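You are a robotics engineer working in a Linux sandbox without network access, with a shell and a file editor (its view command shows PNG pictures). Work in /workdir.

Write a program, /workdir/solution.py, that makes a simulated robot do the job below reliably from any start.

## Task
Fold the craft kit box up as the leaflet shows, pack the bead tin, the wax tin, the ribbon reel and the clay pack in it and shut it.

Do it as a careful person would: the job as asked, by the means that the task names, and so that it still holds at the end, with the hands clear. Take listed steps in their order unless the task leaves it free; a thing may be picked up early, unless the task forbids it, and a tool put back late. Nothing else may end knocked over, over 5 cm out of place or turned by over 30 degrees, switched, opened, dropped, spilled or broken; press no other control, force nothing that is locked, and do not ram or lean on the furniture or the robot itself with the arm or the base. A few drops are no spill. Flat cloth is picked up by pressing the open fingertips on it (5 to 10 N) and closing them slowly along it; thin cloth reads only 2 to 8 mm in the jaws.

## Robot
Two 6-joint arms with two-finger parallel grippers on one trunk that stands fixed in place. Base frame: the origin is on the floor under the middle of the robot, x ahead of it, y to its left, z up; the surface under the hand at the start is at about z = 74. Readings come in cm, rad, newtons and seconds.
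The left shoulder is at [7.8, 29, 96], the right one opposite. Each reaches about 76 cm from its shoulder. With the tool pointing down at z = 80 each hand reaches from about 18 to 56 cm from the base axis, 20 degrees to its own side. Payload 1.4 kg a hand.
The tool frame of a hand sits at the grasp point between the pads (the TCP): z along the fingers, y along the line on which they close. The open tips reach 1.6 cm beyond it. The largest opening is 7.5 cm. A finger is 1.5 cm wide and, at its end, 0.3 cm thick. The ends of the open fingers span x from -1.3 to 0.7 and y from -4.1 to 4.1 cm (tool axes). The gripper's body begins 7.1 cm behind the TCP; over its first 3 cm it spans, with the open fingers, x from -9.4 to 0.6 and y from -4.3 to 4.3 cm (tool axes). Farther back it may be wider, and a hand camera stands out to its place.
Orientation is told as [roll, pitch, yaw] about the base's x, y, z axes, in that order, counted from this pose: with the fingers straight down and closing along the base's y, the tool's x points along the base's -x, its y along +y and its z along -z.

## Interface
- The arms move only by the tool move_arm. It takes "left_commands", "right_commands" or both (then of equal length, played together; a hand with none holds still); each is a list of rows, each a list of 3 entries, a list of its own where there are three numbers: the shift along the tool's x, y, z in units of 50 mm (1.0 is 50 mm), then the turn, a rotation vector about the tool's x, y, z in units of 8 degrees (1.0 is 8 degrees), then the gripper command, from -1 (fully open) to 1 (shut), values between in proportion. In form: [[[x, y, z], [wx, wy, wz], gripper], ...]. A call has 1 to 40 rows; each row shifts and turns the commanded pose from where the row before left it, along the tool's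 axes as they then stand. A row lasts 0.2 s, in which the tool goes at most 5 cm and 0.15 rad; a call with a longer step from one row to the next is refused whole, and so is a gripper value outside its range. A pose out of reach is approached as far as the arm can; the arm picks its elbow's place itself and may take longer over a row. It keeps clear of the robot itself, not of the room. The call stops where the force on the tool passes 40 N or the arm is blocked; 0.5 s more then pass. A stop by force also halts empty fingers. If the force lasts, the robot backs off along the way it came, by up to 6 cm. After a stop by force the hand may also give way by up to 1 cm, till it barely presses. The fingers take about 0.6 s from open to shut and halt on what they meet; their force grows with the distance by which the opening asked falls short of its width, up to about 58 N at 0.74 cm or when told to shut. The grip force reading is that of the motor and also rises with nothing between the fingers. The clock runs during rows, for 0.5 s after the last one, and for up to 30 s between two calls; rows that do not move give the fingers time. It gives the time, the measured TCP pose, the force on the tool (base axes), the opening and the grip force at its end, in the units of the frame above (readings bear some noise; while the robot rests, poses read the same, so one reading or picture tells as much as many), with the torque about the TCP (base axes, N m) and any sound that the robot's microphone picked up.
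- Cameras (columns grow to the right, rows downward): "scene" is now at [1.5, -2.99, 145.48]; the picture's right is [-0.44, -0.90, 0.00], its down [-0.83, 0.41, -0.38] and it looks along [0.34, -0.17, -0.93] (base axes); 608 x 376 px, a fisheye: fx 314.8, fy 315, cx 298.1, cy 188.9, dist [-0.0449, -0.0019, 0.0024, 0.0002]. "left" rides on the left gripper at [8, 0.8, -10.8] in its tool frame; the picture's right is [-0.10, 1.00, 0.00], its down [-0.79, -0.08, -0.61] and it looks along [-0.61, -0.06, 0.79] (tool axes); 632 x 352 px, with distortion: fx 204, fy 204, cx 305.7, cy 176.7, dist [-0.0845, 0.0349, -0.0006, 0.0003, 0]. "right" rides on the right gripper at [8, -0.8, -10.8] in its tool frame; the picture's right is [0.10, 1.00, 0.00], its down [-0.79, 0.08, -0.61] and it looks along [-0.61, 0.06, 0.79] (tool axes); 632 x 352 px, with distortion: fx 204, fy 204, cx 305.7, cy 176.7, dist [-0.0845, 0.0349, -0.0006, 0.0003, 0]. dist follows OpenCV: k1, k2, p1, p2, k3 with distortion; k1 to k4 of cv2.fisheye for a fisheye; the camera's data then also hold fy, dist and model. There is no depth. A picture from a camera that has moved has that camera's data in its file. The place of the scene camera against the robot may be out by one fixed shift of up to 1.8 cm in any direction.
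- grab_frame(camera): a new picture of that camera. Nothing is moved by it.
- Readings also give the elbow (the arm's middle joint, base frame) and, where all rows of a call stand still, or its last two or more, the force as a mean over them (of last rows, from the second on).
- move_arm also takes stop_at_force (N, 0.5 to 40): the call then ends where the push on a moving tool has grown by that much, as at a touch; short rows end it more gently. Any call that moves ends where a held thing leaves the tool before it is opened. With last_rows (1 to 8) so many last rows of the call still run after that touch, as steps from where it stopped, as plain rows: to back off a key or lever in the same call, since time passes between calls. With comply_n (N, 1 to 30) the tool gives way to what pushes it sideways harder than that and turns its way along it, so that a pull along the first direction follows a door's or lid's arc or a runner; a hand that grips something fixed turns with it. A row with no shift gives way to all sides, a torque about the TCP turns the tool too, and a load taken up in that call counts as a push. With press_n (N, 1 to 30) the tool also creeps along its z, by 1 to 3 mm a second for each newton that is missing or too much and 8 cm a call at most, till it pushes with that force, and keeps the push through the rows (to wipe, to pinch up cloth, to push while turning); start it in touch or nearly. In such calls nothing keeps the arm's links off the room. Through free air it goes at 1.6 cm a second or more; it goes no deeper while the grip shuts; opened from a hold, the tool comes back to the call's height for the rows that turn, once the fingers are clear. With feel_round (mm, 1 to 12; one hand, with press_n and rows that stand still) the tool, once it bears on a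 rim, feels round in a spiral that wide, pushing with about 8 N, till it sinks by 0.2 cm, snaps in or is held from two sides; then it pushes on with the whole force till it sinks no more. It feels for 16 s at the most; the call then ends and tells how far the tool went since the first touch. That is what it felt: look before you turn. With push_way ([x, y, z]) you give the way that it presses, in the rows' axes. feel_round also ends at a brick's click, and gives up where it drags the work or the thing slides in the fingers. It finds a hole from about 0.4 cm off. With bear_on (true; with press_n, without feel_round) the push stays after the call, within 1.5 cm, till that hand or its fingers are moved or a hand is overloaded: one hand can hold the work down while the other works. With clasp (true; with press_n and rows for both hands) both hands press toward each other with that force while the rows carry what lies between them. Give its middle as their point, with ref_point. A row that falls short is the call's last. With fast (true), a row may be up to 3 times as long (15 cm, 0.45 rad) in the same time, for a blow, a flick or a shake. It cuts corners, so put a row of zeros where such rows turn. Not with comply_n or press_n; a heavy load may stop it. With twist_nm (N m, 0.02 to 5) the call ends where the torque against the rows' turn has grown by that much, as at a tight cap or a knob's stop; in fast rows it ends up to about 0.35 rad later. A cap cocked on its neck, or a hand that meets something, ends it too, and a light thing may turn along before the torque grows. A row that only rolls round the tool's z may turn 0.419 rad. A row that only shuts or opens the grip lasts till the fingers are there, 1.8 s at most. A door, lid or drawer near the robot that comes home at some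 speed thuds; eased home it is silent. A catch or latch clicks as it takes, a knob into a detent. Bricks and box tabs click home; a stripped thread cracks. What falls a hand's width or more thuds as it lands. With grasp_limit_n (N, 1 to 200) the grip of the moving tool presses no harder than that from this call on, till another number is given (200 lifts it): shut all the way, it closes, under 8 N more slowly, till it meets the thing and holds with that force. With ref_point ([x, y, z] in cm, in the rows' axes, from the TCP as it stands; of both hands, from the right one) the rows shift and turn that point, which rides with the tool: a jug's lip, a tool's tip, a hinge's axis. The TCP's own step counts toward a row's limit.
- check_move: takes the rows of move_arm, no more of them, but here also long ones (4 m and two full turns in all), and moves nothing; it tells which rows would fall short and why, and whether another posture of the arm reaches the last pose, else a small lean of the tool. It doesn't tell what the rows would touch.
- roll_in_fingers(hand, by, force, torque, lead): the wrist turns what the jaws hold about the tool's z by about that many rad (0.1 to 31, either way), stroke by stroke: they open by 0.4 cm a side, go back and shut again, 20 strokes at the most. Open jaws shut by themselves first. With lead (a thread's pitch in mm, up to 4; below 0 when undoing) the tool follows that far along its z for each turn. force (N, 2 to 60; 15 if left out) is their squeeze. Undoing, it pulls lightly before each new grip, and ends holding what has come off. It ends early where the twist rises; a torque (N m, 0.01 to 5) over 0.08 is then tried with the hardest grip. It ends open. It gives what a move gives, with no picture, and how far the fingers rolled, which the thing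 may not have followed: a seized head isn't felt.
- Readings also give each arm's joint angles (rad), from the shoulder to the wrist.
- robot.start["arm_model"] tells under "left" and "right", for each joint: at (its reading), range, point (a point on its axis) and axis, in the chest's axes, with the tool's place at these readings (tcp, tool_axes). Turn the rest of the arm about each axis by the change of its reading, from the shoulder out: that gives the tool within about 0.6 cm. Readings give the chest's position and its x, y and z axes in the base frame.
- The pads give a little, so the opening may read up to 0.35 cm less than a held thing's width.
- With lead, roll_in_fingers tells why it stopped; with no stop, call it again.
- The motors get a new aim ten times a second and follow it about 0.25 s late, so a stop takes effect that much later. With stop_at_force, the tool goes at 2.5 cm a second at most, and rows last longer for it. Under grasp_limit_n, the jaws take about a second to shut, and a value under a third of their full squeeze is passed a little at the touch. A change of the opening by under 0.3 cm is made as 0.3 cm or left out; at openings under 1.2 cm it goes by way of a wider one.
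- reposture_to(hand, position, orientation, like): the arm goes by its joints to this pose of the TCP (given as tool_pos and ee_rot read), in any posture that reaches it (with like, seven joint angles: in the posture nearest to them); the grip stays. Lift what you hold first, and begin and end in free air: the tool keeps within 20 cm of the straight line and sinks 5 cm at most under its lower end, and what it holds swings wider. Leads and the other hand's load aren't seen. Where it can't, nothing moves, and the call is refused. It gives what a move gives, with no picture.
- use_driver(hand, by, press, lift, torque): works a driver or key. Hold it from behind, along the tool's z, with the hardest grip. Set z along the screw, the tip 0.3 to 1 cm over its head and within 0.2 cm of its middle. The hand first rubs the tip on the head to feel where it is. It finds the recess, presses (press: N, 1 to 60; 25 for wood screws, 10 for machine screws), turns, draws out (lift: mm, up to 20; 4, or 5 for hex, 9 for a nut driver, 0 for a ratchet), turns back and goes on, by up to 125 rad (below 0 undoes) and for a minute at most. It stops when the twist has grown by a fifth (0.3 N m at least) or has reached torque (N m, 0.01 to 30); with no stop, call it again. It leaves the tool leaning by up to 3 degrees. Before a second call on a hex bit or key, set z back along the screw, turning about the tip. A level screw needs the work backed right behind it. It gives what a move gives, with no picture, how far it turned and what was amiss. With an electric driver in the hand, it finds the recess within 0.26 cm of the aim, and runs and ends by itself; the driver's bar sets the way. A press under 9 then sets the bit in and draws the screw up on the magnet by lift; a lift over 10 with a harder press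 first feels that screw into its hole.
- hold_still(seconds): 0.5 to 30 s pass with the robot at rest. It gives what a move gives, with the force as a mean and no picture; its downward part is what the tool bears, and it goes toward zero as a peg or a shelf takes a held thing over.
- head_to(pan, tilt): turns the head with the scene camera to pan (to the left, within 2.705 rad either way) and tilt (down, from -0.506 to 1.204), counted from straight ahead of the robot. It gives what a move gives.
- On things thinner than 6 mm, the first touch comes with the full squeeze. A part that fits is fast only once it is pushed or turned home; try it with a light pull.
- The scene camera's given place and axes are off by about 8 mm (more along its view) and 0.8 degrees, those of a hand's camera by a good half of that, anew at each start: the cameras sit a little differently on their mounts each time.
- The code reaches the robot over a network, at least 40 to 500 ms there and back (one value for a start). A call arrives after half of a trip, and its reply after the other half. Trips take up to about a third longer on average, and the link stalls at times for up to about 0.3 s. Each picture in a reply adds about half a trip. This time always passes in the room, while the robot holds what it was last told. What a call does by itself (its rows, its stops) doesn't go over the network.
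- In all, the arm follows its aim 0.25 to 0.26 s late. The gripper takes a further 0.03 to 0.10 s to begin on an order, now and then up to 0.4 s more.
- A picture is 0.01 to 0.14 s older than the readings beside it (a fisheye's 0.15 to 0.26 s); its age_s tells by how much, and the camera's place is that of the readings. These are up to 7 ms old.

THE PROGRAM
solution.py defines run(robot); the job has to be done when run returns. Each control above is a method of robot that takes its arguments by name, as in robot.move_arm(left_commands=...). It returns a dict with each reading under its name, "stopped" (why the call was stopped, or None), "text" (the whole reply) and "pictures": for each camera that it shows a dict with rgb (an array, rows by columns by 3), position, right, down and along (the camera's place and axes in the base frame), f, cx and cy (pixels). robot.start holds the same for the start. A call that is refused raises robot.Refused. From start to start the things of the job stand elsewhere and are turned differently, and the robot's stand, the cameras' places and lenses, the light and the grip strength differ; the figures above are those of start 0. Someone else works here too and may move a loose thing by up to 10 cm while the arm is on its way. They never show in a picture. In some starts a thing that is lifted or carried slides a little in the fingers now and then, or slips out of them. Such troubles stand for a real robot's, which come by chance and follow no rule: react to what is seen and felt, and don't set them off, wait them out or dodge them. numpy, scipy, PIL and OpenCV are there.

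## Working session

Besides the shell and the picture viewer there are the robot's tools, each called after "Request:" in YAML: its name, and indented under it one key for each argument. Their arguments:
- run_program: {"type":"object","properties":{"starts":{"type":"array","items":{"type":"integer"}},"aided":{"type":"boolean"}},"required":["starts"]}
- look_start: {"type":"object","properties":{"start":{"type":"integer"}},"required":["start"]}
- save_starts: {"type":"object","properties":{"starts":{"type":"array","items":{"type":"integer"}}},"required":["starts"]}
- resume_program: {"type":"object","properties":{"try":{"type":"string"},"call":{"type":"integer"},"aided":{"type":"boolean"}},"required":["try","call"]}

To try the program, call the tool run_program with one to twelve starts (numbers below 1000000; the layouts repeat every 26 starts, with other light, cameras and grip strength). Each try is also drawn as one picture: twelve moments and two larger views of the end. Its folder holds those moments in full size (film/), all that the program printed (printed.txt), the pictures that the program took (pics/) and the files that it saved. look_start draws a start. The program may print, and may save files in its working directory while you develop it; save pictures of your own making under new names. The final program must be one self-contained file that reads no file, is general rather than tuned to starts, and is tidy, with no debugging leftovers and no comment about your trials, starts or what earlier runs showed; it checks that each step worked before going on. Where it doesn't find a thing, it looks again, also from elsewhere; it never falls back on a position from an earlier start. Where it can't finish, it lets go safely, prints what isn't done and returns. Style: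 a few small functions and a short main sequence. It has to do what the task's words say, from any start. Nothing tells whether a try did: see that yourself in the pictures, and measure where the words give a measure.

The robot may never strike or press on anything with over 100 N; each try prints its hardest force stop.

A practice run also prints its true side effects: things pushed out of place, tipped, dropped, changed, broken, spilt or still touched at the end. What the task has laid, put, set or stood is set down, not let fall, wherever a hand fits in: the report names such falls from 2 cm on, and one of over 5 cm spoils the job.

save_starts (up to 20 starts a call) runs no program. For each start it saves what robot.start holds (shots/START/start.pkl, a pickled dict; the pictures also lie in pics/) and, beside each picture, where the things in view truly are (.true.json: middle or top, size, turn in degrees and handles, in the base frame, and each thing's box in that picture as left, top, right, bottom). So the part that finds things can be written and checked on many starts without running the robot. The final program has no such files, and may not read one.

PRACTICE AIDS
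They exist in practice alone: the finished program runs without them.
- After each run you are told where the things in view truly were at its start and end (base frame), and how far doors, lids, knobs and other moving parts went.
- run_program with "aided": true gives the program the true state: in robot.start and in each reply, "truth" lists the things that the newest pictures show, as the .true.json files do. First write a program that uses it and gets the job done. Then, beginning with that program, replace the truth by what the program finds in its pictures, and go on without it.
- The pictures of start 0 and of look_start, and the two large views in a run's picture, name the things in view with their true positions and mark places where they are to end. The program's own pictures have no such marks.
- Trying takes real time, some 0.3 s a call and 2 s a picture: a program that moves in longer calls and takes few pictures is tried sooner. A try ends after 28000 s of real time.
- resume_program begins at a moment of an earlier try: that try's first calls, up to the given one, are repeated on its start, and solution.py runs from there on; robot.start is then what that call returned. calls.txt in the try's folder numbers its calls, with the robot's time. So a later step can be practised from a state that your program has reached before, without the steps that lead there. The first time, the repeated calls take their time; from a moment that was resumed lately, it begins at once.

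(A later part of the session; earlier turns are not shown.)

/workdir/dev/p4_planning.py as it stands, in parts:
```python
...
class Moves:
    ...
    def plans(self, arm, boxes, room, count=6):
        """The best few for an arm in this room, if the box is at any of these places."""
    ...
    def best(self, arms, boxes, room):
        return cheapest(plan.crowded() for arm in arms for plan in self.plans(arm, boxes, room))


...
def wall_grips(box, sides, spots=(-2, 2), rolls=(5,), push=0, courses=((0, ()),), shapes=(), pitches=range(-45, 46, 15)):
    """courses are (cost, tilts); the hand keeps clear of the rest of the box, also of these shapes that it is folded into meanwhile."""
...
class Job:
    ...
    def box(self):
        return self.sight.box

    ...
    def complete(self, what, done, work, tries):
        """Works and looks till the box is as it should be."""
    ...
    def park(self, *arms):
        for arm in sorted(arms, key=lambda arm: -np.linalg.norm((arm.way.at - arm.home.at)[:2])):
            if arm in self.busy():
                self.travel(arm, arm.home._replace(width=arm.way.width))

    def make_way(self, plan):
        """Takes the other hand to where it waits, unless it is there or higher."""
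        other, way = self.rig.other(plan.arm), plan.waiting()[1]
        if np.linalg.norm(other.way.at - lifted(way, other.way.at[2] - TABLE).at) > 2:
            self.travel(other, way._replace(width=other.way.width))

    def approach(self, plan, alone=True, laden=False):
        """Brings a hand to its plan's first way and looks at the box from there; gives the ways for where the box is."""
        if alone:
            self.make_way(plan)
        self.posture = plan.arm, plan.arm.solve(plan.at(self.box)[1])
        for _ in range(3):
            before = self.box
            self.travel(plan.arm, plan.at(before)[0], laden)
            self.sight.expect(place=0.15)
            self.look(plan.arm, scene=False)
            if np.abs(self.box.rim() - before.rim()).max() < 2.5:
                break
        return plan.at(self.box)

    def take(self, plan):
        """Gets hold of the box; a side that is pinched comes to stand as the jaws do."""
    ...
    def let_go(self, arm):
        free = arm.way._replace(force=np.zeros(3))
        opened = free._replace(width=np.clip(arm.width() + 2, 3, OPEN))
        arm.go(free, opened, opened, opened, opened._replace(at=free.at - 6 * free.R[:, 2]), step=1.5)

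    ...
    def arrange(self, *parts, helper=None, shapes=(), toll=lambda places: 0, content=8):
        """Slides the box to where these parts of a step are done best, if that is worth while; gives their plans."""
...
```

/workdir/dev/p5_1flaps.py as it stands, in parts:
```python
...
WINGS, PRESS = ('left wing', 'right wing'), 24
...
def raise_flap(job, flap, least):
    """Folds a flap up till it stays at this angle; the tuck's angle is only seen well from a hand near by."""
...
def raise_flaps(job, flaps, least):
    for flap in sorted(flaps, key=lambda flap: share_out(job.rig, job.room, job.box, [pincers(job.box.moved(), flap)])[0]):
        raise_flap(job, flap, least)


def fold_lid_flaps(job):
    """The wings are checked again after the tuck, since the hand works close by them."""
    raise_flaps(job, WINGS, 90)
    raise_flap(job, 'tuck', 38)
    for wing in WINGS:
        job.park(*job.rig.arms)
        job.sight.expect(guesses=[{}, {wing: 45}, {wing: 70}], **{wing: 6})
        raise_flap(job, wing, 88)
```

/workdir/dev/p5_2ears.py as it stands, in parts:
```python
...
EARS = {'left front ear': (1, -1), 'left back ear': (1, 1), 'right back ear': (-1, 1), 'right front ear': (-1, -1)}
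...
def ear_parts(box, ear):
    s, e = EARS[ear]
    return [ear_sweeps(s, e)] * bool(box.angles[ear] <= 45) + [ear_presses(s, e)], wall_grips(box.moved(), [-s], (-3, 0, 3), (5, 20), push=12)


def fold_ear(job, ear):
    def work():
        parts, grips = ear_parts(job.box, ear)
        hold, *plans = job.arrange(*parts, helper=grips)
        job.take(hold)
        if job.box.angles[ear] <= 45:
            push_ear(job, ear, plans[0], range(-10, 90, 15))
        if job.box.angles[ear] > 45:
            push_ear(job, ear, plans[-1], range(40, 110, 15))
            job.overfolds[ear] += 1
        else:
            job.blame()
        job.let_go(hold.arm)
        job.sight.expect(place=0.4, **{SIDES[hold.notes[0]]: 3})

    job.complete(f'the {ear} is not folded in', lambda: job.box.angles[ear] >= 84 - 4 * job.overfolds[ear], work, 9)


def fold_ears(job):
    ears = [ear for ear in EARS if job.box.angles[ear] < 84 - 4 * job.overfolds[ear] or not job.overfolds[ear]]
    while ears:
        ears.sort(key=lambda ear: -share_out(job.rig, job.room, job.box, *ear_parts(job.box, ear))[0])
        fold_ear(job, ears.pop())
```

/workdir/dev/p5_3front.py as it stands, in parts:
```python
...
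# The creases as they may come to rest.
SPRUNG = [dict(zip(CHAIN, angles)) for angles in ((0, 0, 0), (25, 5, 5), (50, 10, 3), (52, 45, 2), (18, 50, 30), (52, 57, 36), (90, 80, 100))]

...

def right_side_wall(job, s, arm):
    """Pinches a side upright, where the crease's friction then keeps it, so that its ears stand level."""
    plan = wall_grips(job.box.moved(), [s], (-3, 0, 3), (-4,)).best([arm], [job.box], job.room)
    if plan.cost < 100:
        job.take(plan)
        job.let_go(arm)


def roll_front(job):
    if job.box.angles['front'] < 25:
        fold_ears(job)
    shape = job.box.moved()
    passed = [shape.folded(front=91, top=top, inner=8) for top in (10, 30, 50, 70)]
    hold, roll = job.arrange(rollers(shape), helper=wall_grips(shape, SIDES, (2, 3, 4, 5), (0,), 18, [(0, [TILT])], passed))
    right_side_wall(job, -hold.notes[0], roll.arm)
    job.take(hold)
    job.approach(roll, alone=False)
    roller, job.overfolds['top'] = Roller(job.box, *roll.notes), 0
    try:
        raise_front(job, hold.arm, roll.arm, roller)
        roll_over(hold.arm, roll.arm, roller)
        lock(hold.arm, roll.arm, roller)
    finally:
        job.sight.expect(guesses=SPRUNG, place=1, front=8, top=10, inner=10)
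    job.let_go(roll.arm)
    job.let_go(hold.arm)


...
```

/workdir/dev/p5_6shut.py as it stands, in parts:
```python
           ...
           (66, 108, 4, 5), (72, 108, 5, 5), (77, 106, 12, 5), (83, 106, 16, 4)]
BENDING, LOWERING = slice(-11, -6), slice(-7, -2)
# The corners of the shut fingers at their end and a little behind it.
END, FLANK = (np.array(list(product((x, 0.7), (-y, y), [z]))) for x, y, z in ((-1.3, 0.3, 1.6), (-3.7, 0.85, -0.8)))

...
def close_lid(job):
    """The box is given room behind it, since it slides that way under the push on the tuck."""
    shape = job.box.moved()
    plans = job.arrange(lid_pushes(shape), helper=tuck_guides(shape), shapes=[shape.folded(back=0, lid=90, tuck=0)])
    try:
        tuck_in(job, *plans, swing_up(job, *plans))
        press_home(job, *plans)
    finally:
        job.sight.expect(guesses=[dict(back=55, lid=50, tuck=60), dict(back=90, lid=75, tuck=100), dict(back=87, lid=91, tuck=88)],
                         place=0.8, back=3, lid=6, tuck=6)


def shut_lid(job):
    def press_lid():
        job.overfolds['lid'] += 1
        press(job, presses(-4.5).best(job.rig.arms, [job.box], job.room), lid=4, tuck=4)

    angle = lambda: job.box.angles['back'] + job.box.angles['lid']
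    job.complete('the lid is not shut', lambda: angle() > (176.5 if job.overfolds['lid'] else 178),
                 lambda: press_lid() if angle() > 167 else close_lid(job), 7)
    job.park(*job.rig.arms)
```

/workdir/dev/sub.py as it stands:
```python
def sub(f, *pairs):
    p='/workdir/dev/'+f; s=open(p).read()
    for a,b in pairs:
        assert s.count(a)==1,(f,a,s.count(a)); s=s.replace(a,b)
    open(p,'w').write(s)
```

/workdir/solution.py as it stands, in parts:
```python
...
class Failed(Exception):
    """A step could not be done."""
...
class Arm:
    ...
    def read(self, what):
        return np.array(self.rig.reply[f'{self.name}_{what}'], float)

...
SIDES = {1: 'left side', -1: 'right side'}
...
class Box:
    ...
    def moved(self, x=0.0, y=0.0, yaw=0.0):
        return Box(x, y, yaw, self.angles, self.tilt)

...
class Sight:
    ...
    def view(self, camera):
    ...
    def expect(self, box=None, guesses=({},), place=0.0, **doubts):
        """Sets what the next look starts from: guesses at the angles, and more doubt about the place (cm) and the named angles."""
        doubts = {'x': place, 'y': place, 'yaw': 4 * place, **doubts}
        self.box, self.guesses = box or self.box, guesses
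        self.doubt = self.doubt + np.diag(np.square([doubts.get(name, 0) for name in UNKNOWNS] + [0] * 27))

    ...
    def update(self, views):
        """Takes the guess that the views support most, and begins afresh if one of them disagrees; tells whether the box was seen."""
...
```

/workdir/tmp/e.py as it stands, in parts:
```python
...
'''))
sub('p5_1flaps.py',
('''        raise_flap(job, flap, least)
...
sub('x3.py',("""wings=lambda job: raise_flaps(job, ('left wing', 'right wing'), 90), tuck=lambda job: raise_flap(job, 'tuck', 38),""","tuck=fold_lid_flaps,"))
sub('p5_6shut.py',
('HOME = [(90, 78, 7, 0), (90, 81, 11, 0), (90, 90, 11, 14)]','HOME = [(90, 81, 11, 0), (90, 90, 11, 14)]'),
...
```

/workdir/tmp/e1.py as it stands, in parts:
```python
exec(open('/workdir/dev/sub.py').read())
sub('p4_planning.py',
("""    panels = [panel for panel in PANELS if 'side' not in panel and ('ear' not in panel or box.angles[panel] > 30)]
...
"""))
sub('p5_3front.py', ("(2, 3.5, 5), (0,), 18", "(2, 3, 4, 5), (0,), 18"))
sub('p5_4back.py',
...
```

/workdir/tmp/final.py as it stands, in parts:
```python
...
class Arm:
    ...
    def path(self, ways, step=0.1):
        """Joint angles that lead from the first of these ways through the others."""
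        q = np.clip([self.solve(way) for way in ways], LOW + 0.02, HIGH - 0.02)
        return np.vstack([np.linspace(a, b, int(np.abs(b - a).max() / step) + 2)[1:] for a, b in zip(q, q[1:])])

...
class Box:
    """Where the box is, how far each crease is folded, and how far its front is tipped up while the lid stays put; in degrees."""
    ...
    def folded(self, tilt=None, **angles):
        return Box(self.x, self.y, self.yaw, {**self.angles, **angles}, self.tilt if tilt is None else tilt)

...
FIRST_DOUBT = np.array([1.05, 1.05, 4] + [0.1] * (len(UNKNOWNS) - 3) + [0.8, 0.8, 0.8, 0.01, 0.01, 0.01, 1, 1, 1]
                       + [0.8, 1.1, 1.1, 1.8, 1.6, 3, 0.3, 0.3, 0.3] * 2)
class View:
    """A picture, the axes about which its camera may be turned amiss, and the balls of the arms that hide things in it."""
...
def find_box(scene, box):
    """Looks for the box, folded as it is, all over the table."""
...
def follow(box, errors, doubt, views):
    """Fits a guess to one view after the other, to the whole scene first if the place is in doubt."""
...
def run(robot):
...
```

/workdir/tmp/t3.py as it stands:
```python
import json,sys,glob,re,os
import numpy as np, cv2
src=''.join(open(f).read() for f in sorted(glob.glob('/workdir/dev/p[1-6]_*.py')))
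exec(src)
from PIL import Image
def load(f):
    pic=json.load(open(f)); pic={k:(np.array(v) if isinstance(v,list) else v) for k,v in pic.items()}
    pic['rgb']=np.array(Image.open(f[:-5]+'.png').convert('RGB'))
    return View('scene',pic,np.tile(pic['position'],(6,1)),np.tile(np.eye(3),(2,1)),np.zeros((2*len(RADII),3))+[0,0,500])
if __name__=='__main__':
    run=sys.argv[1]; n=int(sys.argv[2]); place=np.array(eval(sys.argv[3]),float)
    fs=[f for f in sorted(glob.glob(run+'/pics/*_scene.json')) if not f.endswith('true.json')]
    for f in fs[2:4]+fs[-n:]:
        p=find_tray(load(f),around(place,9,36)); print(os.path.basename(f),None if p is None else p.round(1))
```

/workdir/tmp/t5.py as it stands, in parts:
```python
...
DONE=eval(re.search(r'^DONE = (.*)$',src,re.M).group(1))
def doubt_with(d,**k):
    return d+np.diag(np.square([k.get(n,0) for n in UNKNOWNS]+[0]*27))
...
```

```bash
cd /workdir; mkdir -p dev/bak078; cp dev/p[1-6]_*.py dev/bak078/; python3 - <<'E'
exec(open('/workdir/dev/sub.py').read())
sub('p5_1flaps.py',
('''def fold_lid_flaps(job):
    """The wings are checked again after the tuck, since the hand works close by them."""
    raise_flaps(job, WINGS, 90)
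    raise_flap(job, 'tuck', 38)
''','''def raise_tuck(job):
    """From a hand, a flat tuck on a steep lid may pass for a raised one, so it is also looked at from above."""
    for _ in range(4):
        raise_flap(job, 'tuck', 38)
        if job.stand_back([{'tuck': angle} for angle in (5, 30, 55)], back=3, tuck=7).angles['tuck'] > 22:
            return


def fold_lid_flaps(job):
    """The wings are checked again after the tuck, since the hand works close by them."""
    raise_flaps(job, WINGS, 90)
    raise_tuck(job)
'''))
sub('p4_planning.py',
('''    def make_way(self, plan):
''','''    def stand_back(self, guesses, **doubts):
        """Takes the hands out of the view; gives the box as it was believed to be or as one of these guesses, whichever is seen."""
        self.park(*self.rig.arms)
        self.sight.expect(guesses=[{}, *guesses], place=0.2, **doubts)
        self.sight.update([self.sight.view('scene')])
        return self.box

    def make_way(self, plan):
'''))
rsw='''def right_side_wall(job, s, arm):
    """Pinches a side upright, where the crease's friction then keeps it, so that its ears stand level."""
    plan = wall_grips(job.box.moved(), [s], (-3, 0, 3), (-4,)).best([arm], [job.box], job.room)
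    if plan.cost < 100:
        job.take(plan)
        job.let_go(arm)


'''
sub('p5_3front.py',(rsw,''),
('''def roll_front(job):
    if job.box.angles['front'] < 25:
        fold_ears(job)
''','''def roll_front(job):
    """A front ear that stands out would block the wall, so it is pressed again first."""
    if job.box.angles['front'] < 25:
        for ear in ('left front ear', 'right front ear'):
            job.overfolds[ear] = min(job.overfolds[ear], 2)
        fold_ears(job)
'''),
('((0, 0, 0), (25, 5, 5),','((0, 0, 0), (2, 33, 2), (25, 5, 5),'))
sub('p5_2ears.py',
('''def fold_ear(job, ear):
    def work():
        parts, grips = ear_parts(job.box, ear)
        hold, *plans = job.arrange(*parts, helper=grips)
''',rsw+'''def fold_ear(job, ear):
    """The press misses an ear whose side leans out; that side is then stood up first."""
    def work():
        s, (parts, grips) = EARS[ear][0], ear_parts(job.box, ear)
        hold, *plans = job.arrange(*parts, helper=grips)
        if job.overfolds[ear] and job.box.angles[ear] < 76 and job.box.angles[SIDES[s]] < 84:
            right_side_wall(job, s, plans[-1].arm)
'''))
sub('p5_6shut.py',
('''    job.complete('the lid is not shut', lambda: angle() > (176.5 if job.overfolds['lid'] else 178),
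                 lambda: press_lid() if angle() > 167 else close_lid(job), 7)
    job.park(*job.rig.arms)
''','''    for _ in range(3):
        job.complete('the lid is not shut', lambda: angle() > (176.5 if job.overfolds['lid'] else 178),
                     lambda: press_lid() if angle() > 167 else close_lid(job), 7)
        job.stand_back([SPRUNG_LID], back=3, lid=6, tuck=6)
        if angle() > 160:
            return
    raise Failed('the lid does not stay shut')
'''),
('guesses=[dict(back=55, lid=50, tuck=60), dict(back=90','guesses=[SPRUNG_LID, dict(back=90'),
('''BENDING, LOWERING = slice(-11, -6), slice(-7, -2)
''','''BENDING, LOWERING = slice(-11, -6), slice(-7, -2)
SPRUNG_LID = dict(back=55, lid=50, tuck=60)
'''))
E
cat dev/p[1-6]_*.py > solution.py; python3 -m py_compile solution.py && echo compiled; diff dev/final_077.py solution.py | grep -c '^[<>]'; cat tmp/whole.txt; sed -n 20,72p dev/mock.py | cut -c1-200
```

```text
compiled
56
raise_flaps(job, SIDES.values(), 86); job.notes.append('|'); fold_ears(job); job.notes.append('|'); fold_front(job); job.notes.append('|'); crease_back(job); job.notes.append('|'); fold_lid_flaps(job); job.notes.append('|'); set_down(job); job.notes.append('|'); pack_supplies(job); job.notes.append('|'); shut_lid(job)
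                assert 1 <= len(rows) <= 40
                d, w, g = rows[i]; assert np.linalg.norm(d) <= 1 and np.linalg.norm(w) * np.radians(8) <= .15 and -1 <= g <= 1
                p, R = s.pose[n]; s.pose[n] = p + R @ vec(*d) * 5, R @ Rotation.from_rotvec(vec(*w) * np.radians(8)).as_matrix()
                s.r['text'] = ''; s.r[n + '_gripper_width'] = max((1 - g) / 2 * OPEN, s.thick)
                if g == 1 and s.tag == 'lay': s.zs.append((s.pose[n][0] + s.pose[n][1] @ TIP)[2])
                s.note('slack', slack(inverse(1 if n == 'left' else -1, *s.pose[n])))
            balls = [arm_balls(sd, inverse(sd, *s.pose[n]), s.r[n + '_gripper_width']) for n, sd in (('left', 1), ('right', -1))]
            s.note('apart', apart(*balls)); c = np.array([s.room.clearance(b, False) - RADII for b in balls]); i = np.unravel_index(c.argmin(), c.shape); s.note('room', c.min(), i[1], np.array(balls)[
            s.rows += 1; s.r['time_s'] += .2
        return s.out()
    thick = .3; tag = ''
    def reposture_to(s, hand, position, orientation): s.pose[hand] = vec(*position), Rotation.from_euler('xyz', orientation).as_matrix() @ DOWN; return s.out()
    def head_to(s, **k): return s.out()
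    def hold_still(s, **k): return s.out()
def mock_look(s, *arms, scene=True):
    s.looks += len(arms or s.busy()) + scene; g = s.sight.guesses[0 if len(s.sight.guesses) in (2, 4) and 'tilt' not in s.sight.guesses[0] and 'inner' not in s.sight.guesses[0] and not any('ear' in k 
    s.sight.box = s.box.folded(**{k: np.float64(min(a, s.box.angles[k] + 55) if k in FLAPS and 'lid' not in g else min(a, 88) if k in EARS else a) for k, a in g.items()})
Arm.miss = lambda s: np.zeros(3)
Job.look = mock_look
_sl, _ar = Job.slide, Job.arrange
def sl(s, plan, goal): s.notes.append('>%s%.0f(%d,%d,%d)' % (plan.arm.name[0], plan.cost, goal.x, goal.y, goal.yaw)); s.rig.robot.tag = 'slide'; _sl(s, plan, goal); s.sight.box = s.box.changed(dict(zi
def ar(s, *a, **k):
    t = time.time(); n = sys._getframe(1).f_code.co_name; p = _ar(s, *a, **k); s.rig.robot.tag = n; s.slow = max(s.slow, time.time() - t)
    s.notes.append('+'.join('%s%.0f' % (x.arm.name[0], x.cost) for x in p)); return p
Job.slide, Job.arrange = sl, ar
def mock_sighted(s, view, supply, span):
    if supply in s.packed:
        if span == 0 and NOISE: b = s.packed[supply]; s.packed[supply] = Box(*(vec(b.x, b.y) + s.job.rng.normal(0, 0.4 if s.tries['nudge', supply] else 0.9, 2)), b.yaw)
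        return True
    t = LAY[s.job.st][supply.name]; d = s.job.room.tray - s.job.tray0; s.loose[supply] = Box(t['centre'][0] + d[0], t['centre'][1] + d[1], t['yaw'] % 180 * (supply.length > supply.width)); return True
Packer.sighted = mock_sighted
Sight.view = lambda s, c: None
Sight.update = lambda s, v: True
_de = Arm.descend
Arm.descend = lambda s, g: _de(s, g) * 0
_nu = Packer.nudge
def nu(s, x): s.job.notes.append('NUDGE'); _nu(s, x); s.rig.robot.thick = .3
Packer.nudge = nu
find_tray = lambda *a: None
rim_beyond = lambda *a: 0.5
Packer.track_tray = lambda s, scene: None
_pu, _ld = Packer.pick_up, Packer.lay_down
def pu(s, supply, plan): s.rig.robot.thick = plan.notes[1]; s.rig.robot.tag = 'pick'; s.job.notes.append('%s:%s%.0f/%d' % (supply.name[0], plan.arm.name[0], plan.cost, plan.notes[0])); return _pu(s, s
def ld(s, *a): s.rig.robot.tag = 'lay'; s.rig.robot.zs = []; r = _ld(s, *a); z = np.array(s.rig.robot.zs); s.job.notes.append('hi%d/%d^%.0f' % ((z > 79.5).sum(), len(z), z.max() - 74)); s.rig.robot.th
Packer.pick_up, Packer.lay_down = pu, ld
_dt = Packer.draw_tray
def dt(s, spot): s.job.notes.append('DRAW'); s.rig.robot.tag = 'draw'; _dt(s, spot)
Packer.draw_tray = dt
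_mt = Packer.move_tray
def mt(s, face, far):
    p = tray_strokes(far).best(s.rig.arms, [face], s.job.room); s.rig.robot.tag = 'draw'; R = p.ways[3].R
    s.job.notes.append('TRAY%+.1f h%.0f %s%.0f p%.0f' % (far, face.yaw, p.arm.name[0], p.cost, np.degrees(np.arccos(-R[2, 2])))); _mt(s, face, far)
Packer.move_tray = mt
```

```bash
cd /workdir; cat > tmp/t6.py <<'E'
exec(open('/workdir/tmp/t5.py').read().split("def job")[0])
def job(run):
    f=sorted(glob.glob(run+'/pics/*_scene.json'),key=lambda f:int(os.path.basename(f).split('_')[0]))[-1]
    v=load(f); pic=dict(v.picture); pic['rgb']=cv2.resize(cv2.imread(glob.glob(run+'/film/11_*')[0])[...,::-1],(608,376),interpolation=cv2.INTER_AREA)
    v=View('scene',pic,v.pivots,v.turns,v.balls)
    shape=Box(0,0,0).folded(**{**DONE,'back':87,'lid':93,'left wing':92,'right wing':92,'tuck':86})
    d=doubt_with(np.diag(FIRST_DOUBT**2),x=1,y=1,yaw=4)
    c=find_box(v,shape)
    yaw={'158':-87,'172':270,'174':-78,'175':86,'178':264,'180':-82,'181':96,'168':-89,'179':-74,'156':-89,'163':-88}[run[-3:]]
    c=c.moved(c.x,c.y,yaw) if run[-3:]!='158' else c.moved(37.1,1.7,yaw)
    b=follow(c,np.zeros(len(FIRST_DOUBT)),d,[v])
    d=doubt_with(b.doubt if b.seen else np.diag(FIRST_DOUBT**2),x=0.2,y=0.2,yaw=0.8,tuck=6,back=3,lid=6)
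    out=[follow(b.box.folded(**g),b.errors,d,[v]) for g in ({},SPRUNG_LID)]
    return run[5:]+'  '+'  '.join(f"angle {o.box.angles['back']+o.box.angles['lid']:.0f} support {o.support:.0f} seen {o.seen} |" for o in out)
for r in sorted(glob.glob('runs/078_start*')):
    if not r.endswith('165'): print(job(r),flush=True)
E
(timeout 300 python3 tmp/t6.py > tmp/t6.out 2>&1 &) ; time timeout 400 python3 dev/mock.py "$(cat tmp/whole.txt)" 9 2>&1 | tail -5 | cut -c1-700; cat tmp/t6.out
```

```text
9 (35,16,2) l0 l0 >l0(34,18,-8) l0 l0 | >l0(34,12,22) r0+l7+l4 >l0(49,21,32) l0+r11+r4 >l0(40,18,-38) r0+l8+l4 >l0(34,21,-28) l0+r11+r16 | >l0(49,12,12) l2+r6 l0 | >l1(46,12,62) l22 | >l0(52,12,122) l4 l4 >l0(49,12,122) l4 l4 l2 l2 l4 | | >r0(46,15,122) r2 c:r5/30 hi7/36^9 l0 b:l1/10 hi6/35^8 l2 w:l3/0 hi6/43^8 l0 r:l5/30 hi8/30^9 | >l0(37,12,112) r0+l0 | c277 t839 p144 cpu46/6
078_start156  angle 179 support 23 seen 1 |  angle 102 support 8 seen 1 |
078_start158  angle 179 support 14 seen 1 |  angle 101 support 23 seen 1 |
078_start163  angle 179 support 22 seen 1 |  angle 105 support 7 seen 0 |
078_start168  angle 180 support 21 seen 1 |  angle 101 support 7 seen 1 |
078_start172  angle 180 support 21 seen 1 |  angle 105 support 3 seen 0 |
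078_start174  angle 180 support 21 seen 1 |  angle 105 support 6 seen 0 |
078_start175  angle 179 support 21 seen 1 |  angle 105 support 5 seen 0 |
078_start178  angle 178 support 21 seen 1 |  angle 105 support 3 seen 0 |
078_start179  angle 180 support 22 seen 1 |  angle 107 support 6 seen 1 |
078_start180  angle 179 support 21 seen 1 |  angle 105 support 4 seen 0 |
078_start181  angle 182 support 22 seen 1 |  angle 117 support 6 seen 1 |
real	0m47.588s
user	0m44.047s
sys	0m2.037s
```

```bash
cd /workdir && cp solution.py dev/final_079.py && cat dev/p[1-6]_*.py | diff - solution.py && python3 -m py_compile solution.py && wc -l solution.py
```

```text
2084 solution.py
```

Request:
run_program:
  starts: [165,158,184,191,193,199,196,202,182,187,194,203]

```text
start 165: the program ran to its end; ended at 1490 s after 665 calls; force stops 0; side effects: none; picture: runs/079_start165/film.png
truly, at the start (base frame, cm): craft kit box middle [35.2, 16.8, 74.1], turned -88.0 degrees; bead tin middle [40.4, -6.2, 75.3], turned -148.0 degrees; craft kit box inside top [35.4, 16.8, 74.3], turned -88.0 degrees; wax tin middle [32.3, -11.3, 75.3], turned -148.0 degrees; ribbon reel middle [45.5, -14.4, 75.3], turned -148.0 degrees; clay pack middle [37.3, -19.4, 75.3], turned -148.0 degrees; craft kit box front wall middle [25.2, 16.4, 74.1], turned to -0.0 degrees (shut 90.0, open 0.0); supplies tray middle [38.9, -12.8, 74.5], turned -148.0 degrees; craft kit box right front ear middle [25.4, 5.3, 74.1], turned to -0.0 degrees (shut 90.0, open 0.0); craft kit box right side middle [35.7, 5.7, 74.1], turned to 0.0 degrees (shut 90.0, open 0.0); craft kit box wall top middle [22.4, 16.3, 74.1], turned to -0.0 degrees (shut 90.0, open 0.0); craft kit box inner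 wall middle [19.7, 16.2, 74.1], turned to 0.0 degrees (shut 90.0, open 0.0); craft kit box back wall middle [45.3, 17.2, 74.1], turned to -0.0 degrees (shut 90.0, open 0.0); craft kit box right back ear middle [45.7, 6.1, 74.1], turned to 0.0 degrees (shut 90.0, open 0.0); craft kit box left front ear middle [24.6, 27.4, 74.1], turned to -0.0 degrees (shut 90.0, open 0.0); craft kit box left side middle [34.8, 27.8, 74.1], turned to 0.0 degrees (shut 90.0, open 0.0)
truly, at the end (base frame, cm): craft kit box inside top [39.4, 6.9, 74.3], turned 26.0 degrees; craft kit box back wall middle [36.0, 13.8, 76.6], turned to 87.6 degrees (shut 90.0, open 0.0); craft kit box left back ear middle [30.9, 10.8, 76.6], turned to 89.4 degrees (shut 90.0, open 0.0); supplies tray middle [39.4, -14.2, 74.5], turned -153.0 degrees; craft kit box lid middle [39.2, 7.4, 78.6], turned to 95.1 degrees (shut 90.0, open 0.0); craft kit box left lid wing middle [32.0, 3.7, 76.8], turned to 93.5 degrees (shut 90.0, open 0.0); craft kit box left side middle [31.7, 3.0, 76.6], turned to 89.7 degrees (shut 90.0, open 0.0); craft kit box right side middle [47.2, 10.6, 76.6], turned to 89.7 degrees (shut 90.0, open 0.0); craft kit box left front ear middle [37.6, -2.3, 76.6], turned to 89.6 degrees (shut 90.0, open 0.0); craft kit box wall top middle [42.7, 0.2, 79.0], turned to 88.1 degrees (shut 90.0, open 0.0); craft kit box front wall middle [42.9, -0.1, 76.6], turned to 89.4 degrees (shut 90.0, open 0.0); craft kit box lid flap middle [42.3, 0.9, 76.3], turned to 84.6 degrees (shut 90.0, open 0.0); craft kit box inner wall middle [42.5, 0.5, 76.6], turned to 91.0 degrees (shut 90.0, open 0.0)
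truly, parts that move: craft kit box front wall turns from 90 (shut) to 0 (open) degrees: -0 at the start, -2.4 to 91.1 on the way, 89.4 at the end; craft kit box right front ear turns from 90 (shut) to 0 (open) degrees: -0 at the start, -19.9 to 163.1 on the way, 89.6 at the end; craft kit box right side turns from 90 (shut) to 0 (open) degrees: 0 at the start, 0 to 144.7 on the way, 89.7 at the end; craft kit box wall top turns from 90 (shut) to 0 (open) degrees: -0 at the start, -0 to 97.7 on the way, 88.1 at the end; craft kit box inner wall turns from 90 (shut) to 0 (open) degrees: 0 at the start, 0 to 107.7 on the way, 91 at the end; craft kit box back wall turns from 90 (shut) to 0 (open) degrees: -0 at the start, -1.2 to 90.5 on the way, 87.6 at the end; craft kit box right back ear turns from 90 (shut) to 0 (open) degrees: 0 at the start, -19.9 to 161.7 on the way, 90 at the end; craft kit box left front ear turns from 90 (shut) to 0 (open) degrees: -0 at the start, -16.7 to 159.6 on the way, 89.6 at the end

start 158: the program ran to its end; ended at 1333 s after 532 calls; force stops 0; side effects: none; picture: runs/079_start158/film.png
truly, at the start (base frame, cm): craft kit box middle [34.9, 14.2, 74.1], turned -109.0 degrees; bead tin middle [44.4, -21.1, 75.3], turned -105.0 degrees; craft kit box inside top [35.1, 14.1, 74.3], turned -109.0 degrees; wax tin middle [41.9, -30.4, 75.3], turned -105.0 degrees; ribbon reel middle [53.7, -23.6, 75.3], turned -105.0 degrees; clay pack middle [51.2, -32.9, 75.3], turned -105.0 degrees; craft kit box right side middle [31.3, 3.7, 74.1], turned to 0.0 degrees (shut 90.0, open 0.0); craft kit box right front ear middle [21.6, 7.1, 74.1], turned to -0.0 degrees (shut 90.0, open 0.0); supplies tray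 middle [47.8, -27.0, 74.5], turned -105.0 degrees; craft kit box front wall middle [25.4, 17.5, 74.1], turned to -0.0 degrees (shut 90.0, open 0.0); craft kit box wall top middle [22.8, 18.4, 74.1], turned to -0.0 degrees (shut 90.0, open 0.0); craft kit box right back ear middle [40.7, 0.4, 74.1], turned to 0.0 degrees (shut 90.0, open 0.0); craft kit box inner wall middle [20.3, 19.3, 74.1], turned to 0.0 degrees (shut 90.0, open 0.0); craft kit box back wall middle [44.4, 10.8, 74.1], turned to -0.0 degrees (shut 90.0, open 0.0); craft kit box left side middle [38.6, 24.6, 74.1], turned to 0.0 degrees (shut 90.0, open 0.0); craft kit box left front ear middle [28.9, 28.0, 74.1], turned to -0.0 degrees (shut 90.0, open 0.0)
truly, at the end (base frame, cm): craft kit box inside top [33.3, -4.2, 74.3], turned 19.0 degrees; craft kit box wall top middle [35.8, -11.3, 79.0], turned to 88.5 degrees (shut 90.0, open 0.0); craft kit box front wall middle [35.9, -11.6, 76.6], turned to 89.4 degrees (shut 90.0, open 0.0); craft kit box inner wall middle [35.7, -10.9, 76.6], turned to 90.6 degrees (shut 90.0, open 0.0); craft kit box lid flap middle [35.5, -10.5, 76.6], turned to 85.7 degrees (shut 90.0, open 0.0); craft kit box left side middle [25.2, -7.1, 76.6], turned to 89.8 degrees (shut 90.0, open 0.0); craft kit box left lid wing middle [25.4, -6.6, 76.9], turned to 87.9 degrees (shut 90.0, open 0.0); supplies tray middle [47.8, -27.0, 74.5], turned -105.0 degrees; craft kit box lid middle [33.2, -3.6, 78.8], turned to 94.0 degrees (shut 90.0, open 0.0); craft kit box back wall middle [30.8, 3.0, 76.6], turned to 87.5 degrees (shut 90.0, open 0.0); box folding leaflet middle [51.3, 51.6, 87.3], turned -87.0 degrees; craft kit box right side middle [41.6, -1.5, 76.6],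 turned to 89.8 degrees (shut 90.0, open 0.0)
truly, parts that move: craft kit box right side turns from 90 (shut) to 0 (open) degrees: 0 at the start, 0 to 145.7 on the way, 89.8 at the end; craft kit box right front ear turns from 90 (shut) to 0 (open) degrees: -0 at the start, -25.6 to 167 on the way, 89.6 at the end; craft kit box front wall turns from 90 (shut) to 0 (open) degrees: -0 at the start, -0 to 91 on the way, 89.4 at the end; craft kit box wall top turns from 90 (shut) to 0 (open) degrees: -0 at the start, -0 to 89.5 on the way, 88.5 at the end; craft kit box right back ear turns from 90 (shut) to 0 (open) degrees: 0 at the start, -25.6 to 162 on the way, 89.3 at the end; craft kit box inner wall turns from 90 (shut) to 0 (open) degrees: 0 at the start, 0 to 105.3 on the way, 90.6 at the end; craft kit box back wall turns from 90 (shut) to 0 (open) degrees: -0 at the start, -0.2 to 90.5 on the way, 87.5 at the end; craft kit box left side turns from 90 (shut) to 0 (open) degrees: 0 at the start, 0 to 144.1 on the way, 89.8 at the end

start 184: the program ran to its end; ended at 1369 s after 638 calls; force stops 0; side effects: none; picture: runs/079_start184/film.png
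truly, at the start (base frame, cm): craft kit box middle [34.9, 14.2, 74.1], turned -109.0 degrees; bead tin middle [44.4, -21.1, 75.3], turned -105.0 degrees; craft kit box inside top [35.1, 14.1, 74.3], turned -109.0 degrees; wax tin middle [41.9, -30.4, 75.3], turned -105.0 degrees; ribbon reel middle [53.7, -23.6, 75.3], turned -105.0 degrees; clay pack middle [51.2, -32.9, 75.3], turned -105.0 degrees; craft kit box right side middle [31.3, 3.7, 74.1], turned to 0.0 degrees (shut 90.0, open 0.0); craft kit box right front ear middle [21.6, 7.1, 74.1], turned to -0.0 degrees (shut 90.0, open 0.0); craft kit box right back ear middle [40.7, 0.4, 74.1], turned to 0.0 degrees (shut 90.0, open 0.0); craft kit box front wall middle [25.4, 17.5, 74.1], turned to -0.0 degrees (shut 90.0, open 0.0); craft kit box wall top middle [22.8, 18.4, 74.1], turned to -0.0 degrees (shut 90.0, open 0.0); craft kit box inner wall middle [20.3, 19.3, 74.1], turned to 0.0 degrees (shut 90.0, open 0.0); craft kit box back wall middle [44.4, 10.8, 74.1], turned to -0.0 degrees (shut 90.0, open 0.0); supplies tray middle [47.8, -27.0, 74.5], turned -105.0 degrees; craft kit box right lid wing middle [50.4, -1.9, 74.1], turned to 0.0 degrees (shut 90.0, open 0.0); craft kit box left side middle [38.6, 24.6, 74.1], turned to 0.0 degrees (shut 90.0, open 0.0)
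truly, at the end (base frame, cm): craft kit box middle [40.4, -1.8, 74.1], turned 29.0 degrees; craft kit box inside top [40.4, -1.7, 74.3], turned 29.0 degrees; craft kit box left side middle [32.9, -6.0, 76.6], turned to 89.7 degrees (shut 90.0, open 0.0); supplies tray middle [47.8, -27.0, 74.5], turned -105.0 degrees; craft kit box left lid wing middle [33.1, -5.3, 77.0], turned to 92.8 degrees (shut 90.0, open 0.0); craft kit box wall top middle [44.0, -8.3, 79.0], turned to 81.4 degrees (shut 90.0, open 0.0); craft kit box back wall middle [36.7, 5.0, 76.6], turned to 87.5 degrees (shut 90.0, open 0.0); craft kit box front wall middle [44.1, -8.5, 76.6], turned to 89.5 degrees (shut 90.0, open 0.0); craft kit box inner wall middle [43.8, -7.9, 76.7], turned to 97.7 degrees (shut 90.0, open 0.0); craft kit box lid flap middle [43.6, -7.5, 76.7], turned to 85.9 degrees (shut 90.0, open 0.0); craft kit box left back ear middle [31.7, 1.7, 76.6], turned to 89.4 degrees (shut 90.0, open 0.0); craft kit box lid middle [40.1, -1.2, 78.8], turned to 93.8 degrees (shut 90.0, open 0.0); box folding leaflet middle [51.3, 51.6, 87.3], turned -87.0 degrees; craft kit box right side middle [48.0, 2.4, 76.6], turned to 89.7 degrees (shut 90.0, open 0.0)
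truly, parts that move: craft kit box right side turns from 90 (shut) to 0 (open) degrees: 0 at the start, 0 to 145.9 on the way, 89.7 at the end; craft kit box right front ear turns from 90 (shut) to 0 (open) degrees: -0 at the start, -21.7 to 125.4 on the way, 89.6 at the end; craft kit box right back ear turns from 90 (shut) to 0 (open) degrees: 0 at the start, -21.8 to 167.9 on the way, 90 at the end; craft kit box front wall turns from 90 (shut) to 0 (open) degrees: -0 at the start, -0.2 to 90.6 on the way, 89.5 at the end; craft kit box wall top turns from 90 (shut) to 0 (open) degrees: -0 at the start, -0 to 94 on the way, 81.4 at the end; craft kit box inner wall turns from 90 (shut) to 0 (open) degrees: 0 at the start, 0 to 116.3 on the way, 97.7 at the end; craft kit box back wall turns from 90 (shut) to 0 (open) degrees: -0 at the start, -1.1 to 90.5 on the way, 87.5 at the end; craft kit box right lid wing turns from 90 (shut) to 0 (open) degrees: 0 at the start, 0 to 160.8 on the way, 96.7 at the end

start 191: the program ran to its end; ended at 1386 s after 624 calls; force stops 1, the hardest at 40 N; side effects: none; picture: runs/079_start191/film.png
truly, at the start (base frame, cm): craft kit box middle [35.2, 16.8, 74.1], turned -88.0 degrees; bead tin middle [40.4, -6.2, 75.3], turned -148.0 degrees; craft kit box inside top [35.4, 16.8, 74.3], turned -88.0 degrees; wax tin middle [32.3, -11.3, 75.3], turned -148.0 degrees; ribbon reel middle [45.5, -14.4, 75.3], turned -148.0 degrees; clay pack middle [37.3, -19.4, 75.3], turned -148.0 degrees; craft kit box front wall middle [25.2, 16.4, 74.1], turned to -0.0 degrees (shut 90.0, open 0.0); craft kit box right front ear middle [25.4, 5.3, 74.1], turned to -0.0 degrees (shut 90.0, open 0.0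); craft kit box right side middle [35.7, 5.7, 74.1], turned to 0.0 degrees (shut 90.0, open 0.0); craft kit box wall top middle [22.4, 16.3, 74.1], turned to -0.0 degrees (shut 90.0, open 0.0); craft kit box inner wall middle [19.7, 16.2, 74.1], turned to 0.0 degrees (shut 90.0, open 0.0); craft kit box back wall middle [45.3, 17.2, 74.1], turned to -0.0 degrees (shut 90.0, open 0.0); craft kit box right back ear middle [45.7, 6.1, 74.1], turned to 0.0 degrees (shut 90.0, open 0.0); craft kit box left front ear middle [24.6, 27.4, 74.1], turned to -0.0 degrees (shut 90.0, open 0.0); craft kit box left side middle [34.8, 27.8, 74.1], turned to 0.0 degrees (shut 90.0, open 0.0); craft kit box left back ear middle [44.8, 28.2, 74.1], turned to 0.0 degrees (shut 90.0, open 0.0)
truly, at the end (base frame, cm): craft kit box middle [36.4, 17.8, 74.1], turned -163.0 degrees; craft kit box wall top middle [34.3, 24.8, 79.0], turned to 87.6 degrees (shut 90.0, open 0.0); craft kit box front wall middle [34.2, 25.1, 76.6], turned to 89.4 degrees (shut 90.0, open 0.0); craft kit box inner wall middle [34.4, 24.4, 76.6], turned to 91.5 degrees (shut 90.0, open 0.0); craft kit box lid flap middle [34.6, 24.0, 76.6], turned to 85.4 degrees (shut 90.0, open 0.0); craft kit box lid middle [36.6, 17.1, 78.7], turned to 94.2 degrees (shut 90.0, open 0.0); craft kit box right lid wing middle [28.9, 15.0, 76.9], turned to 96.4 degrees (shut 90.0, open 0.0); craft kit box right side middle [28.1, 15.3, 76.6], turned to 89.8 degrees (shut 90.0, open 0.0); craft kit box left side middle [44.7, 20.2, 76.6], turned to 89.7 degrees (shut 90.0, open 0.0); craft kit box right back ear middle [32.8, 9.0, 76.6], turned to 89.4 degrees (shut 90.0, open 0.0); craft kit box back wall middle [38.6,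 10.3, 76.6], turned to 87.5 degrees (shut 90.0, open 0.0); supplies tray middle [38.9, -12.9, 74.5], turned -148.0 degrees; box folding leaflet middle [55.4, 59.5, 87.3], turned -89.0 degrees
truly, parts that move: craft kit box front wall turns from 90 (shut) to 0 (open) degrees: -0 at the start, -0.1 to 90.8 on the way, 89.4 at the end; craft kit box right front ear turns from 90 (shut) to 0 (open) degrees: -0 at the start, -20.1 to 159.6 on the way, 89.6 at the end; craft kit box right side turns from 90 (shut) to 0 (open) degrees: 0 at the start, 0 to 144.3 on the way, 89.8 at the end; craft kit box wall top turns from 90 (shut) to 0 (open) degrees: -0 at the start, -0.1 to 98.4 on the way, 87.6 at the end; craft kit box inner wall turns from 90 (shut) to 0 (open) degrees: 0 at the start, 0 to 105.7 on the way, 91.5 at the end; craft kit box back wall turns from 90 (shut) to 0 (open) degrees: -0 at the start, -1.3 to 90.5 on the way, 87.5 at the end; craft kit box right back ear turns from 90 (shut) to 0 (open) degrees: 0 at the start, -20 to 155.2 on the way, 89.4 at the end; craft kit box left front ear turns from 90 (shut) to 0 (open) degrees: -0 at the start, -15.6 to 147.8 on the way, 89.6 at the end

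start 193: the program ran to its end; ended at 1391 s after 526 calls; force stops 0; side effects: none; picture: runs/079_start193/film.png
truly, at the start (base frame, cm): craft kit box middle [35.8, 20.2, 74.1], turned -103.0 degrees; bead tin middle [32.3, -17.2, 75.3], turned 3.0 degrees; craft kit box inside top [35.9, 20.2, 74.3], turned -103.0 degrees; wax tin middle [41.9, -16.6, 75.3], turned 3.0 degrees; ribbon reel middle [31.8, -7.6, 75.3], turned 3.0 degrees; clay pack middle [41.4, -7.0, 75.3], turned 3.0 degrees; supplies tray middle [36.8, -12.1, 74.5], turned 3.0 degrees; craft kit box right side middle [33.3, 9.4, 74.1], turned to 0.0 degrees (shut 90.0, open 0.0); craft kit box back wall middle [45.6, 18.0, 74.1], turned to -0.0 degrees (shut 90.0, open 0.0); craft kit box front wall middle [25.9, 22.4, 74.1], turned to -0.0 degrees (shut 90.0, open 0.0); craft kit box right back ear middle [43.1, 7.2, 74.1], turned to 0.0 degrees (shut 90.0, open 0.0); craft kit box right front ear middle [23.4, 11.7, 74.1], turned to -0.0 degrees (shut 90.0, open 0.0); craft kit box wall top middle [23.3, 23.0, 74.1], turned to -0.0 degrees (shut 90.0, open 0.0); craft kit box left side middle [38.2, 31.0, 74.1], turned to 0.0 degrees (shut 90.0, open 0.0); craft kit box inner wall middle [20.6, 23.6, 74.1], turned to 0.0 degrees (shut 90.0, open 0.0); craft kit box left back ear middle [48.0, 28.8, 74.1], turned to 0.0 degrees (shut 90.0, open 0.0)
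truly, at the end (base frame, cm): craft kit box middle [35.5, 13.6, 74.1], turned -175.0 degrees; craft kit box wall top middle [34.8, 20.9, 79.0], turned to 80.8 degrees (shut 90.0, open 0.0); craft kit box front wall middle [34.8, 21.2, 76.6], turned to 89.5 degrees (shut 90.0, open 0.0); craft kit box inner wall middle [34.9, 20.5, 76.7], turned to 98.2 degrees (shut 90.0, open 0.0); craft kit box lid flap middle [34.9, 20.1, 76.7], turned to 86.1 degrees (shut 90.0, open 0.0); craft kit box lid middle [35.6, 12.9, 78.8], turned to 93.6 degrees (shut 90.0, open 0.0); craft kit box right lid wing middle [27.5, 12.4, 77.0], turned to 93.2 degrees (shut 90.0, open 0.0); craft kit box right side middle [26.9, 12.8, 76.6], turned to 89.8 degrees (shut 90.0, open 0.0); craft kit box left side middle [44.2, 14.4, 76.6], turned to 89.7 degrees (shut 90.0, open 0.0); supplies tray middle [36.9, -12.2, 74.5], turned 3.0 degrees; craft kit box right back ear middle [30.3, 5.7, 76.6], turned to 89.4 degrees (shut 90.0, open 0.0); craft kit box back wall middle [36.3, 5.8, 76.6], turned to 87.5 degrees (shut 90.0, open 0.0)
truly, parts that move: craft kit box right side turns from 90 (shut) to 0 (open) degrees: 0 at the start, 0 to 146.6 on the way, 89.8 at the end; craft kit box back wall turns from 90 (shut) to 0 (open) degrees: -0 at the start, -0.5 to 90.5 on the way, 87.5 at the end; craft kit box front wall turns from 90 (shut) to 0 (open) degrees: -0 at the start, -0 to 90.7 on the way, 89.5 at the end; craft kit box right back ear turns from 90 (shut) to 0 (open) degrees: 0 at the start, -22.5 to 168.6 on the way, 89.4 at the end; craft kit box right front ear turns from 90 (shut) to 0 (open) degrees: -0 at the start, -22.4 to 164.2 on the way, 89.6 at the end; craft kit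 box wall top turns from 90 (shut) to 0 (open) degrees: -0 at the start, -0 to 96.4 on the way, 80.8 at the end; craft kit box left side turns from 90 (shut) to 0 (open) degrees: 0 at the start, 0 to 145 on the way, 89.7 at the end; craft kit box inner wall turns from 90 (shut) to 0 (open) degrees: 0 at the start, 0 to 107.9 on the way, 98.2 at the end

start 199: the program ran to its end; ended at 1157 s after 547 calls; force stops 1, the hardest at 40 N; side effects: none; picture: runs/079_start199/film.png
truly, at the start (base frame, cm): craft kit box middle [40.3, 11.7, 74.1], turned -82.0 degrees; bead tin middle [51.0, -32.5, 75.3], turned 83.0 degrees; craft kit box inside top [40.4, 11.8, 74.3], turned -82.0 degrees; wax tin middle [52.2, -23.0, 75.3], turned 83.0 degrees; ribbon reel middle [41.5, -31.4, 75.3], turned 83.0 degrees; clay pack middle [42.7, -21.8, 75.3], turned 83.0 degrees; craft kit box right front ear middle [31.8, -0.7, 74.1], turned to -0.0 degrees (shut 90.0, open 0.0); craft kit box wall top middle [27.6, 9.9, 74.1], turned to -0.0 degrees (shut 90.0, open 0.0); craft kit box inner wall middle [24.9, 9.5, 74.1], turned to -0.0 degrees (shut 90.0, open 0.0); craft kit box front wall middle [30.3, 10.3, 74.1], turned to -0.0 degrees (shut 90.0, open 0.0); supplies tray middle [46.9, -27.2, 74.5], turned 83.0 degrees; craft kit box right side middle [41.9, 0.8, 74.1], turned to 0.0 degrees (shut 90.0, open 0.0); craft kit box left front ear middle [28.5, 21.2, 74.1], turned to -0.0 degrees (shut 90.0, open 0.0); craft kit box left side middle [38.7, 22.7, 74.1], turned to 0.0 degrees (shut 90.0, open 0.0); craft kit box right back ear middle [51.8, 2.3, 74.1], turned to 0.0 degrees (shut 90.0, open 0.0); craft kit box back wall middle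 [50.2, 13.2, 74.1], turned to -0.0 degrees (shut 90.0, open 0.0)
truly, at the end (base frame, cm): craft kit box inside top [39.5, 1.6, 74.3], turned -171.0 degrees; craft kit box wall top middle [38.4, 9.0, 79.0], turned to 84.9 degrees (shut 90.0, open 0.0); craft kit box front wall middle [38.3, 9.4, 76.6], turned to 89.4 degrees (shut 90.0, open 0.0); craft kit box inner wall middle [38.4, 8.7, 76.6], turned to 94.4 degrees (shut 90.0, open 0.0); supplies tray middle [46.9, -27.2, 74.5], turned 83.0 degrees; craft kit box lid flap middle [38.5, 8.2, 76.4], turned to 84.7 degrees (shut 90.0, open 0.0); craft kit box right back ear middle [34.7, -6.4, 76.6], turned to 89.4 degrees (shut 90.0, open 0.0); craft kit box back wall middle [40.7, -5.9, 76.6], turned to 87.5 degrees (shut 90.0, open 0.0); craft kit box lid middle [39.6, 1.1, 78.7], turned to 94.8 degrees (shut 90.0, open 0.0); craft kit box right side middle [30.9, 0.4, 76.6], turned to 89.7 degrees (shut 90.0, open 0.0); craft kit box right lid wing middle [31.6, 0.1, 76.8], turned to 94.5 degrees (shut 90.0, open 0.0); craft kit box left side middle [48.0, 3.1, 76.6], turned to 89.7 degrees (shut 90.0, open 0.0)
truly, parts that move: craft kit box right front ear turns from 90 (shut) to 0 (open) degrees: -0 at the start, -28.3 to 168.8 on the way, 89.6 at the end; craft kit box wall top turns from 90 (shut) to 0 (open) degrees: -0 at the start, -0 to 96.7 on the way, 84.9 at the end; craft kit box inner wall turns from 90 (shut) to 0 (open) degrees: -0 at the start, -0 to 122.9 on the way, 94.4 at the end; craft kit box front wall turns from 90 (shut) to 0 (open) degrees: -0 at the start, -0 to 90.7 on the way, 89.4 at the end; craft kit box right side turns from 90 (shut) to 0 (open) degrees: 0 at the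 start, 0 to 148.9 on the way, 89.7 at the end; craft kit box left front ear turns from 90 (shut) to 0 (open) degrees: -0 at the start, -18.4 to 162.9 on the way, 89.6 at the end; craft kit box left side turns from 90 (shut) to 0 (open) degrees: 0 at the start, 0 to 143.7 on the way, 89.7 at the end; craft kit box right back ear turns from 90 (shut) to 0 (open) degrees: 0 at the start, -28.5 to 167.9 on the way, 89.4 at the end

start 196: the program ran to its end; ended at 1898 s after 849 calls; force stops 0; side effects: none; picture: runs/079_start196/film.png
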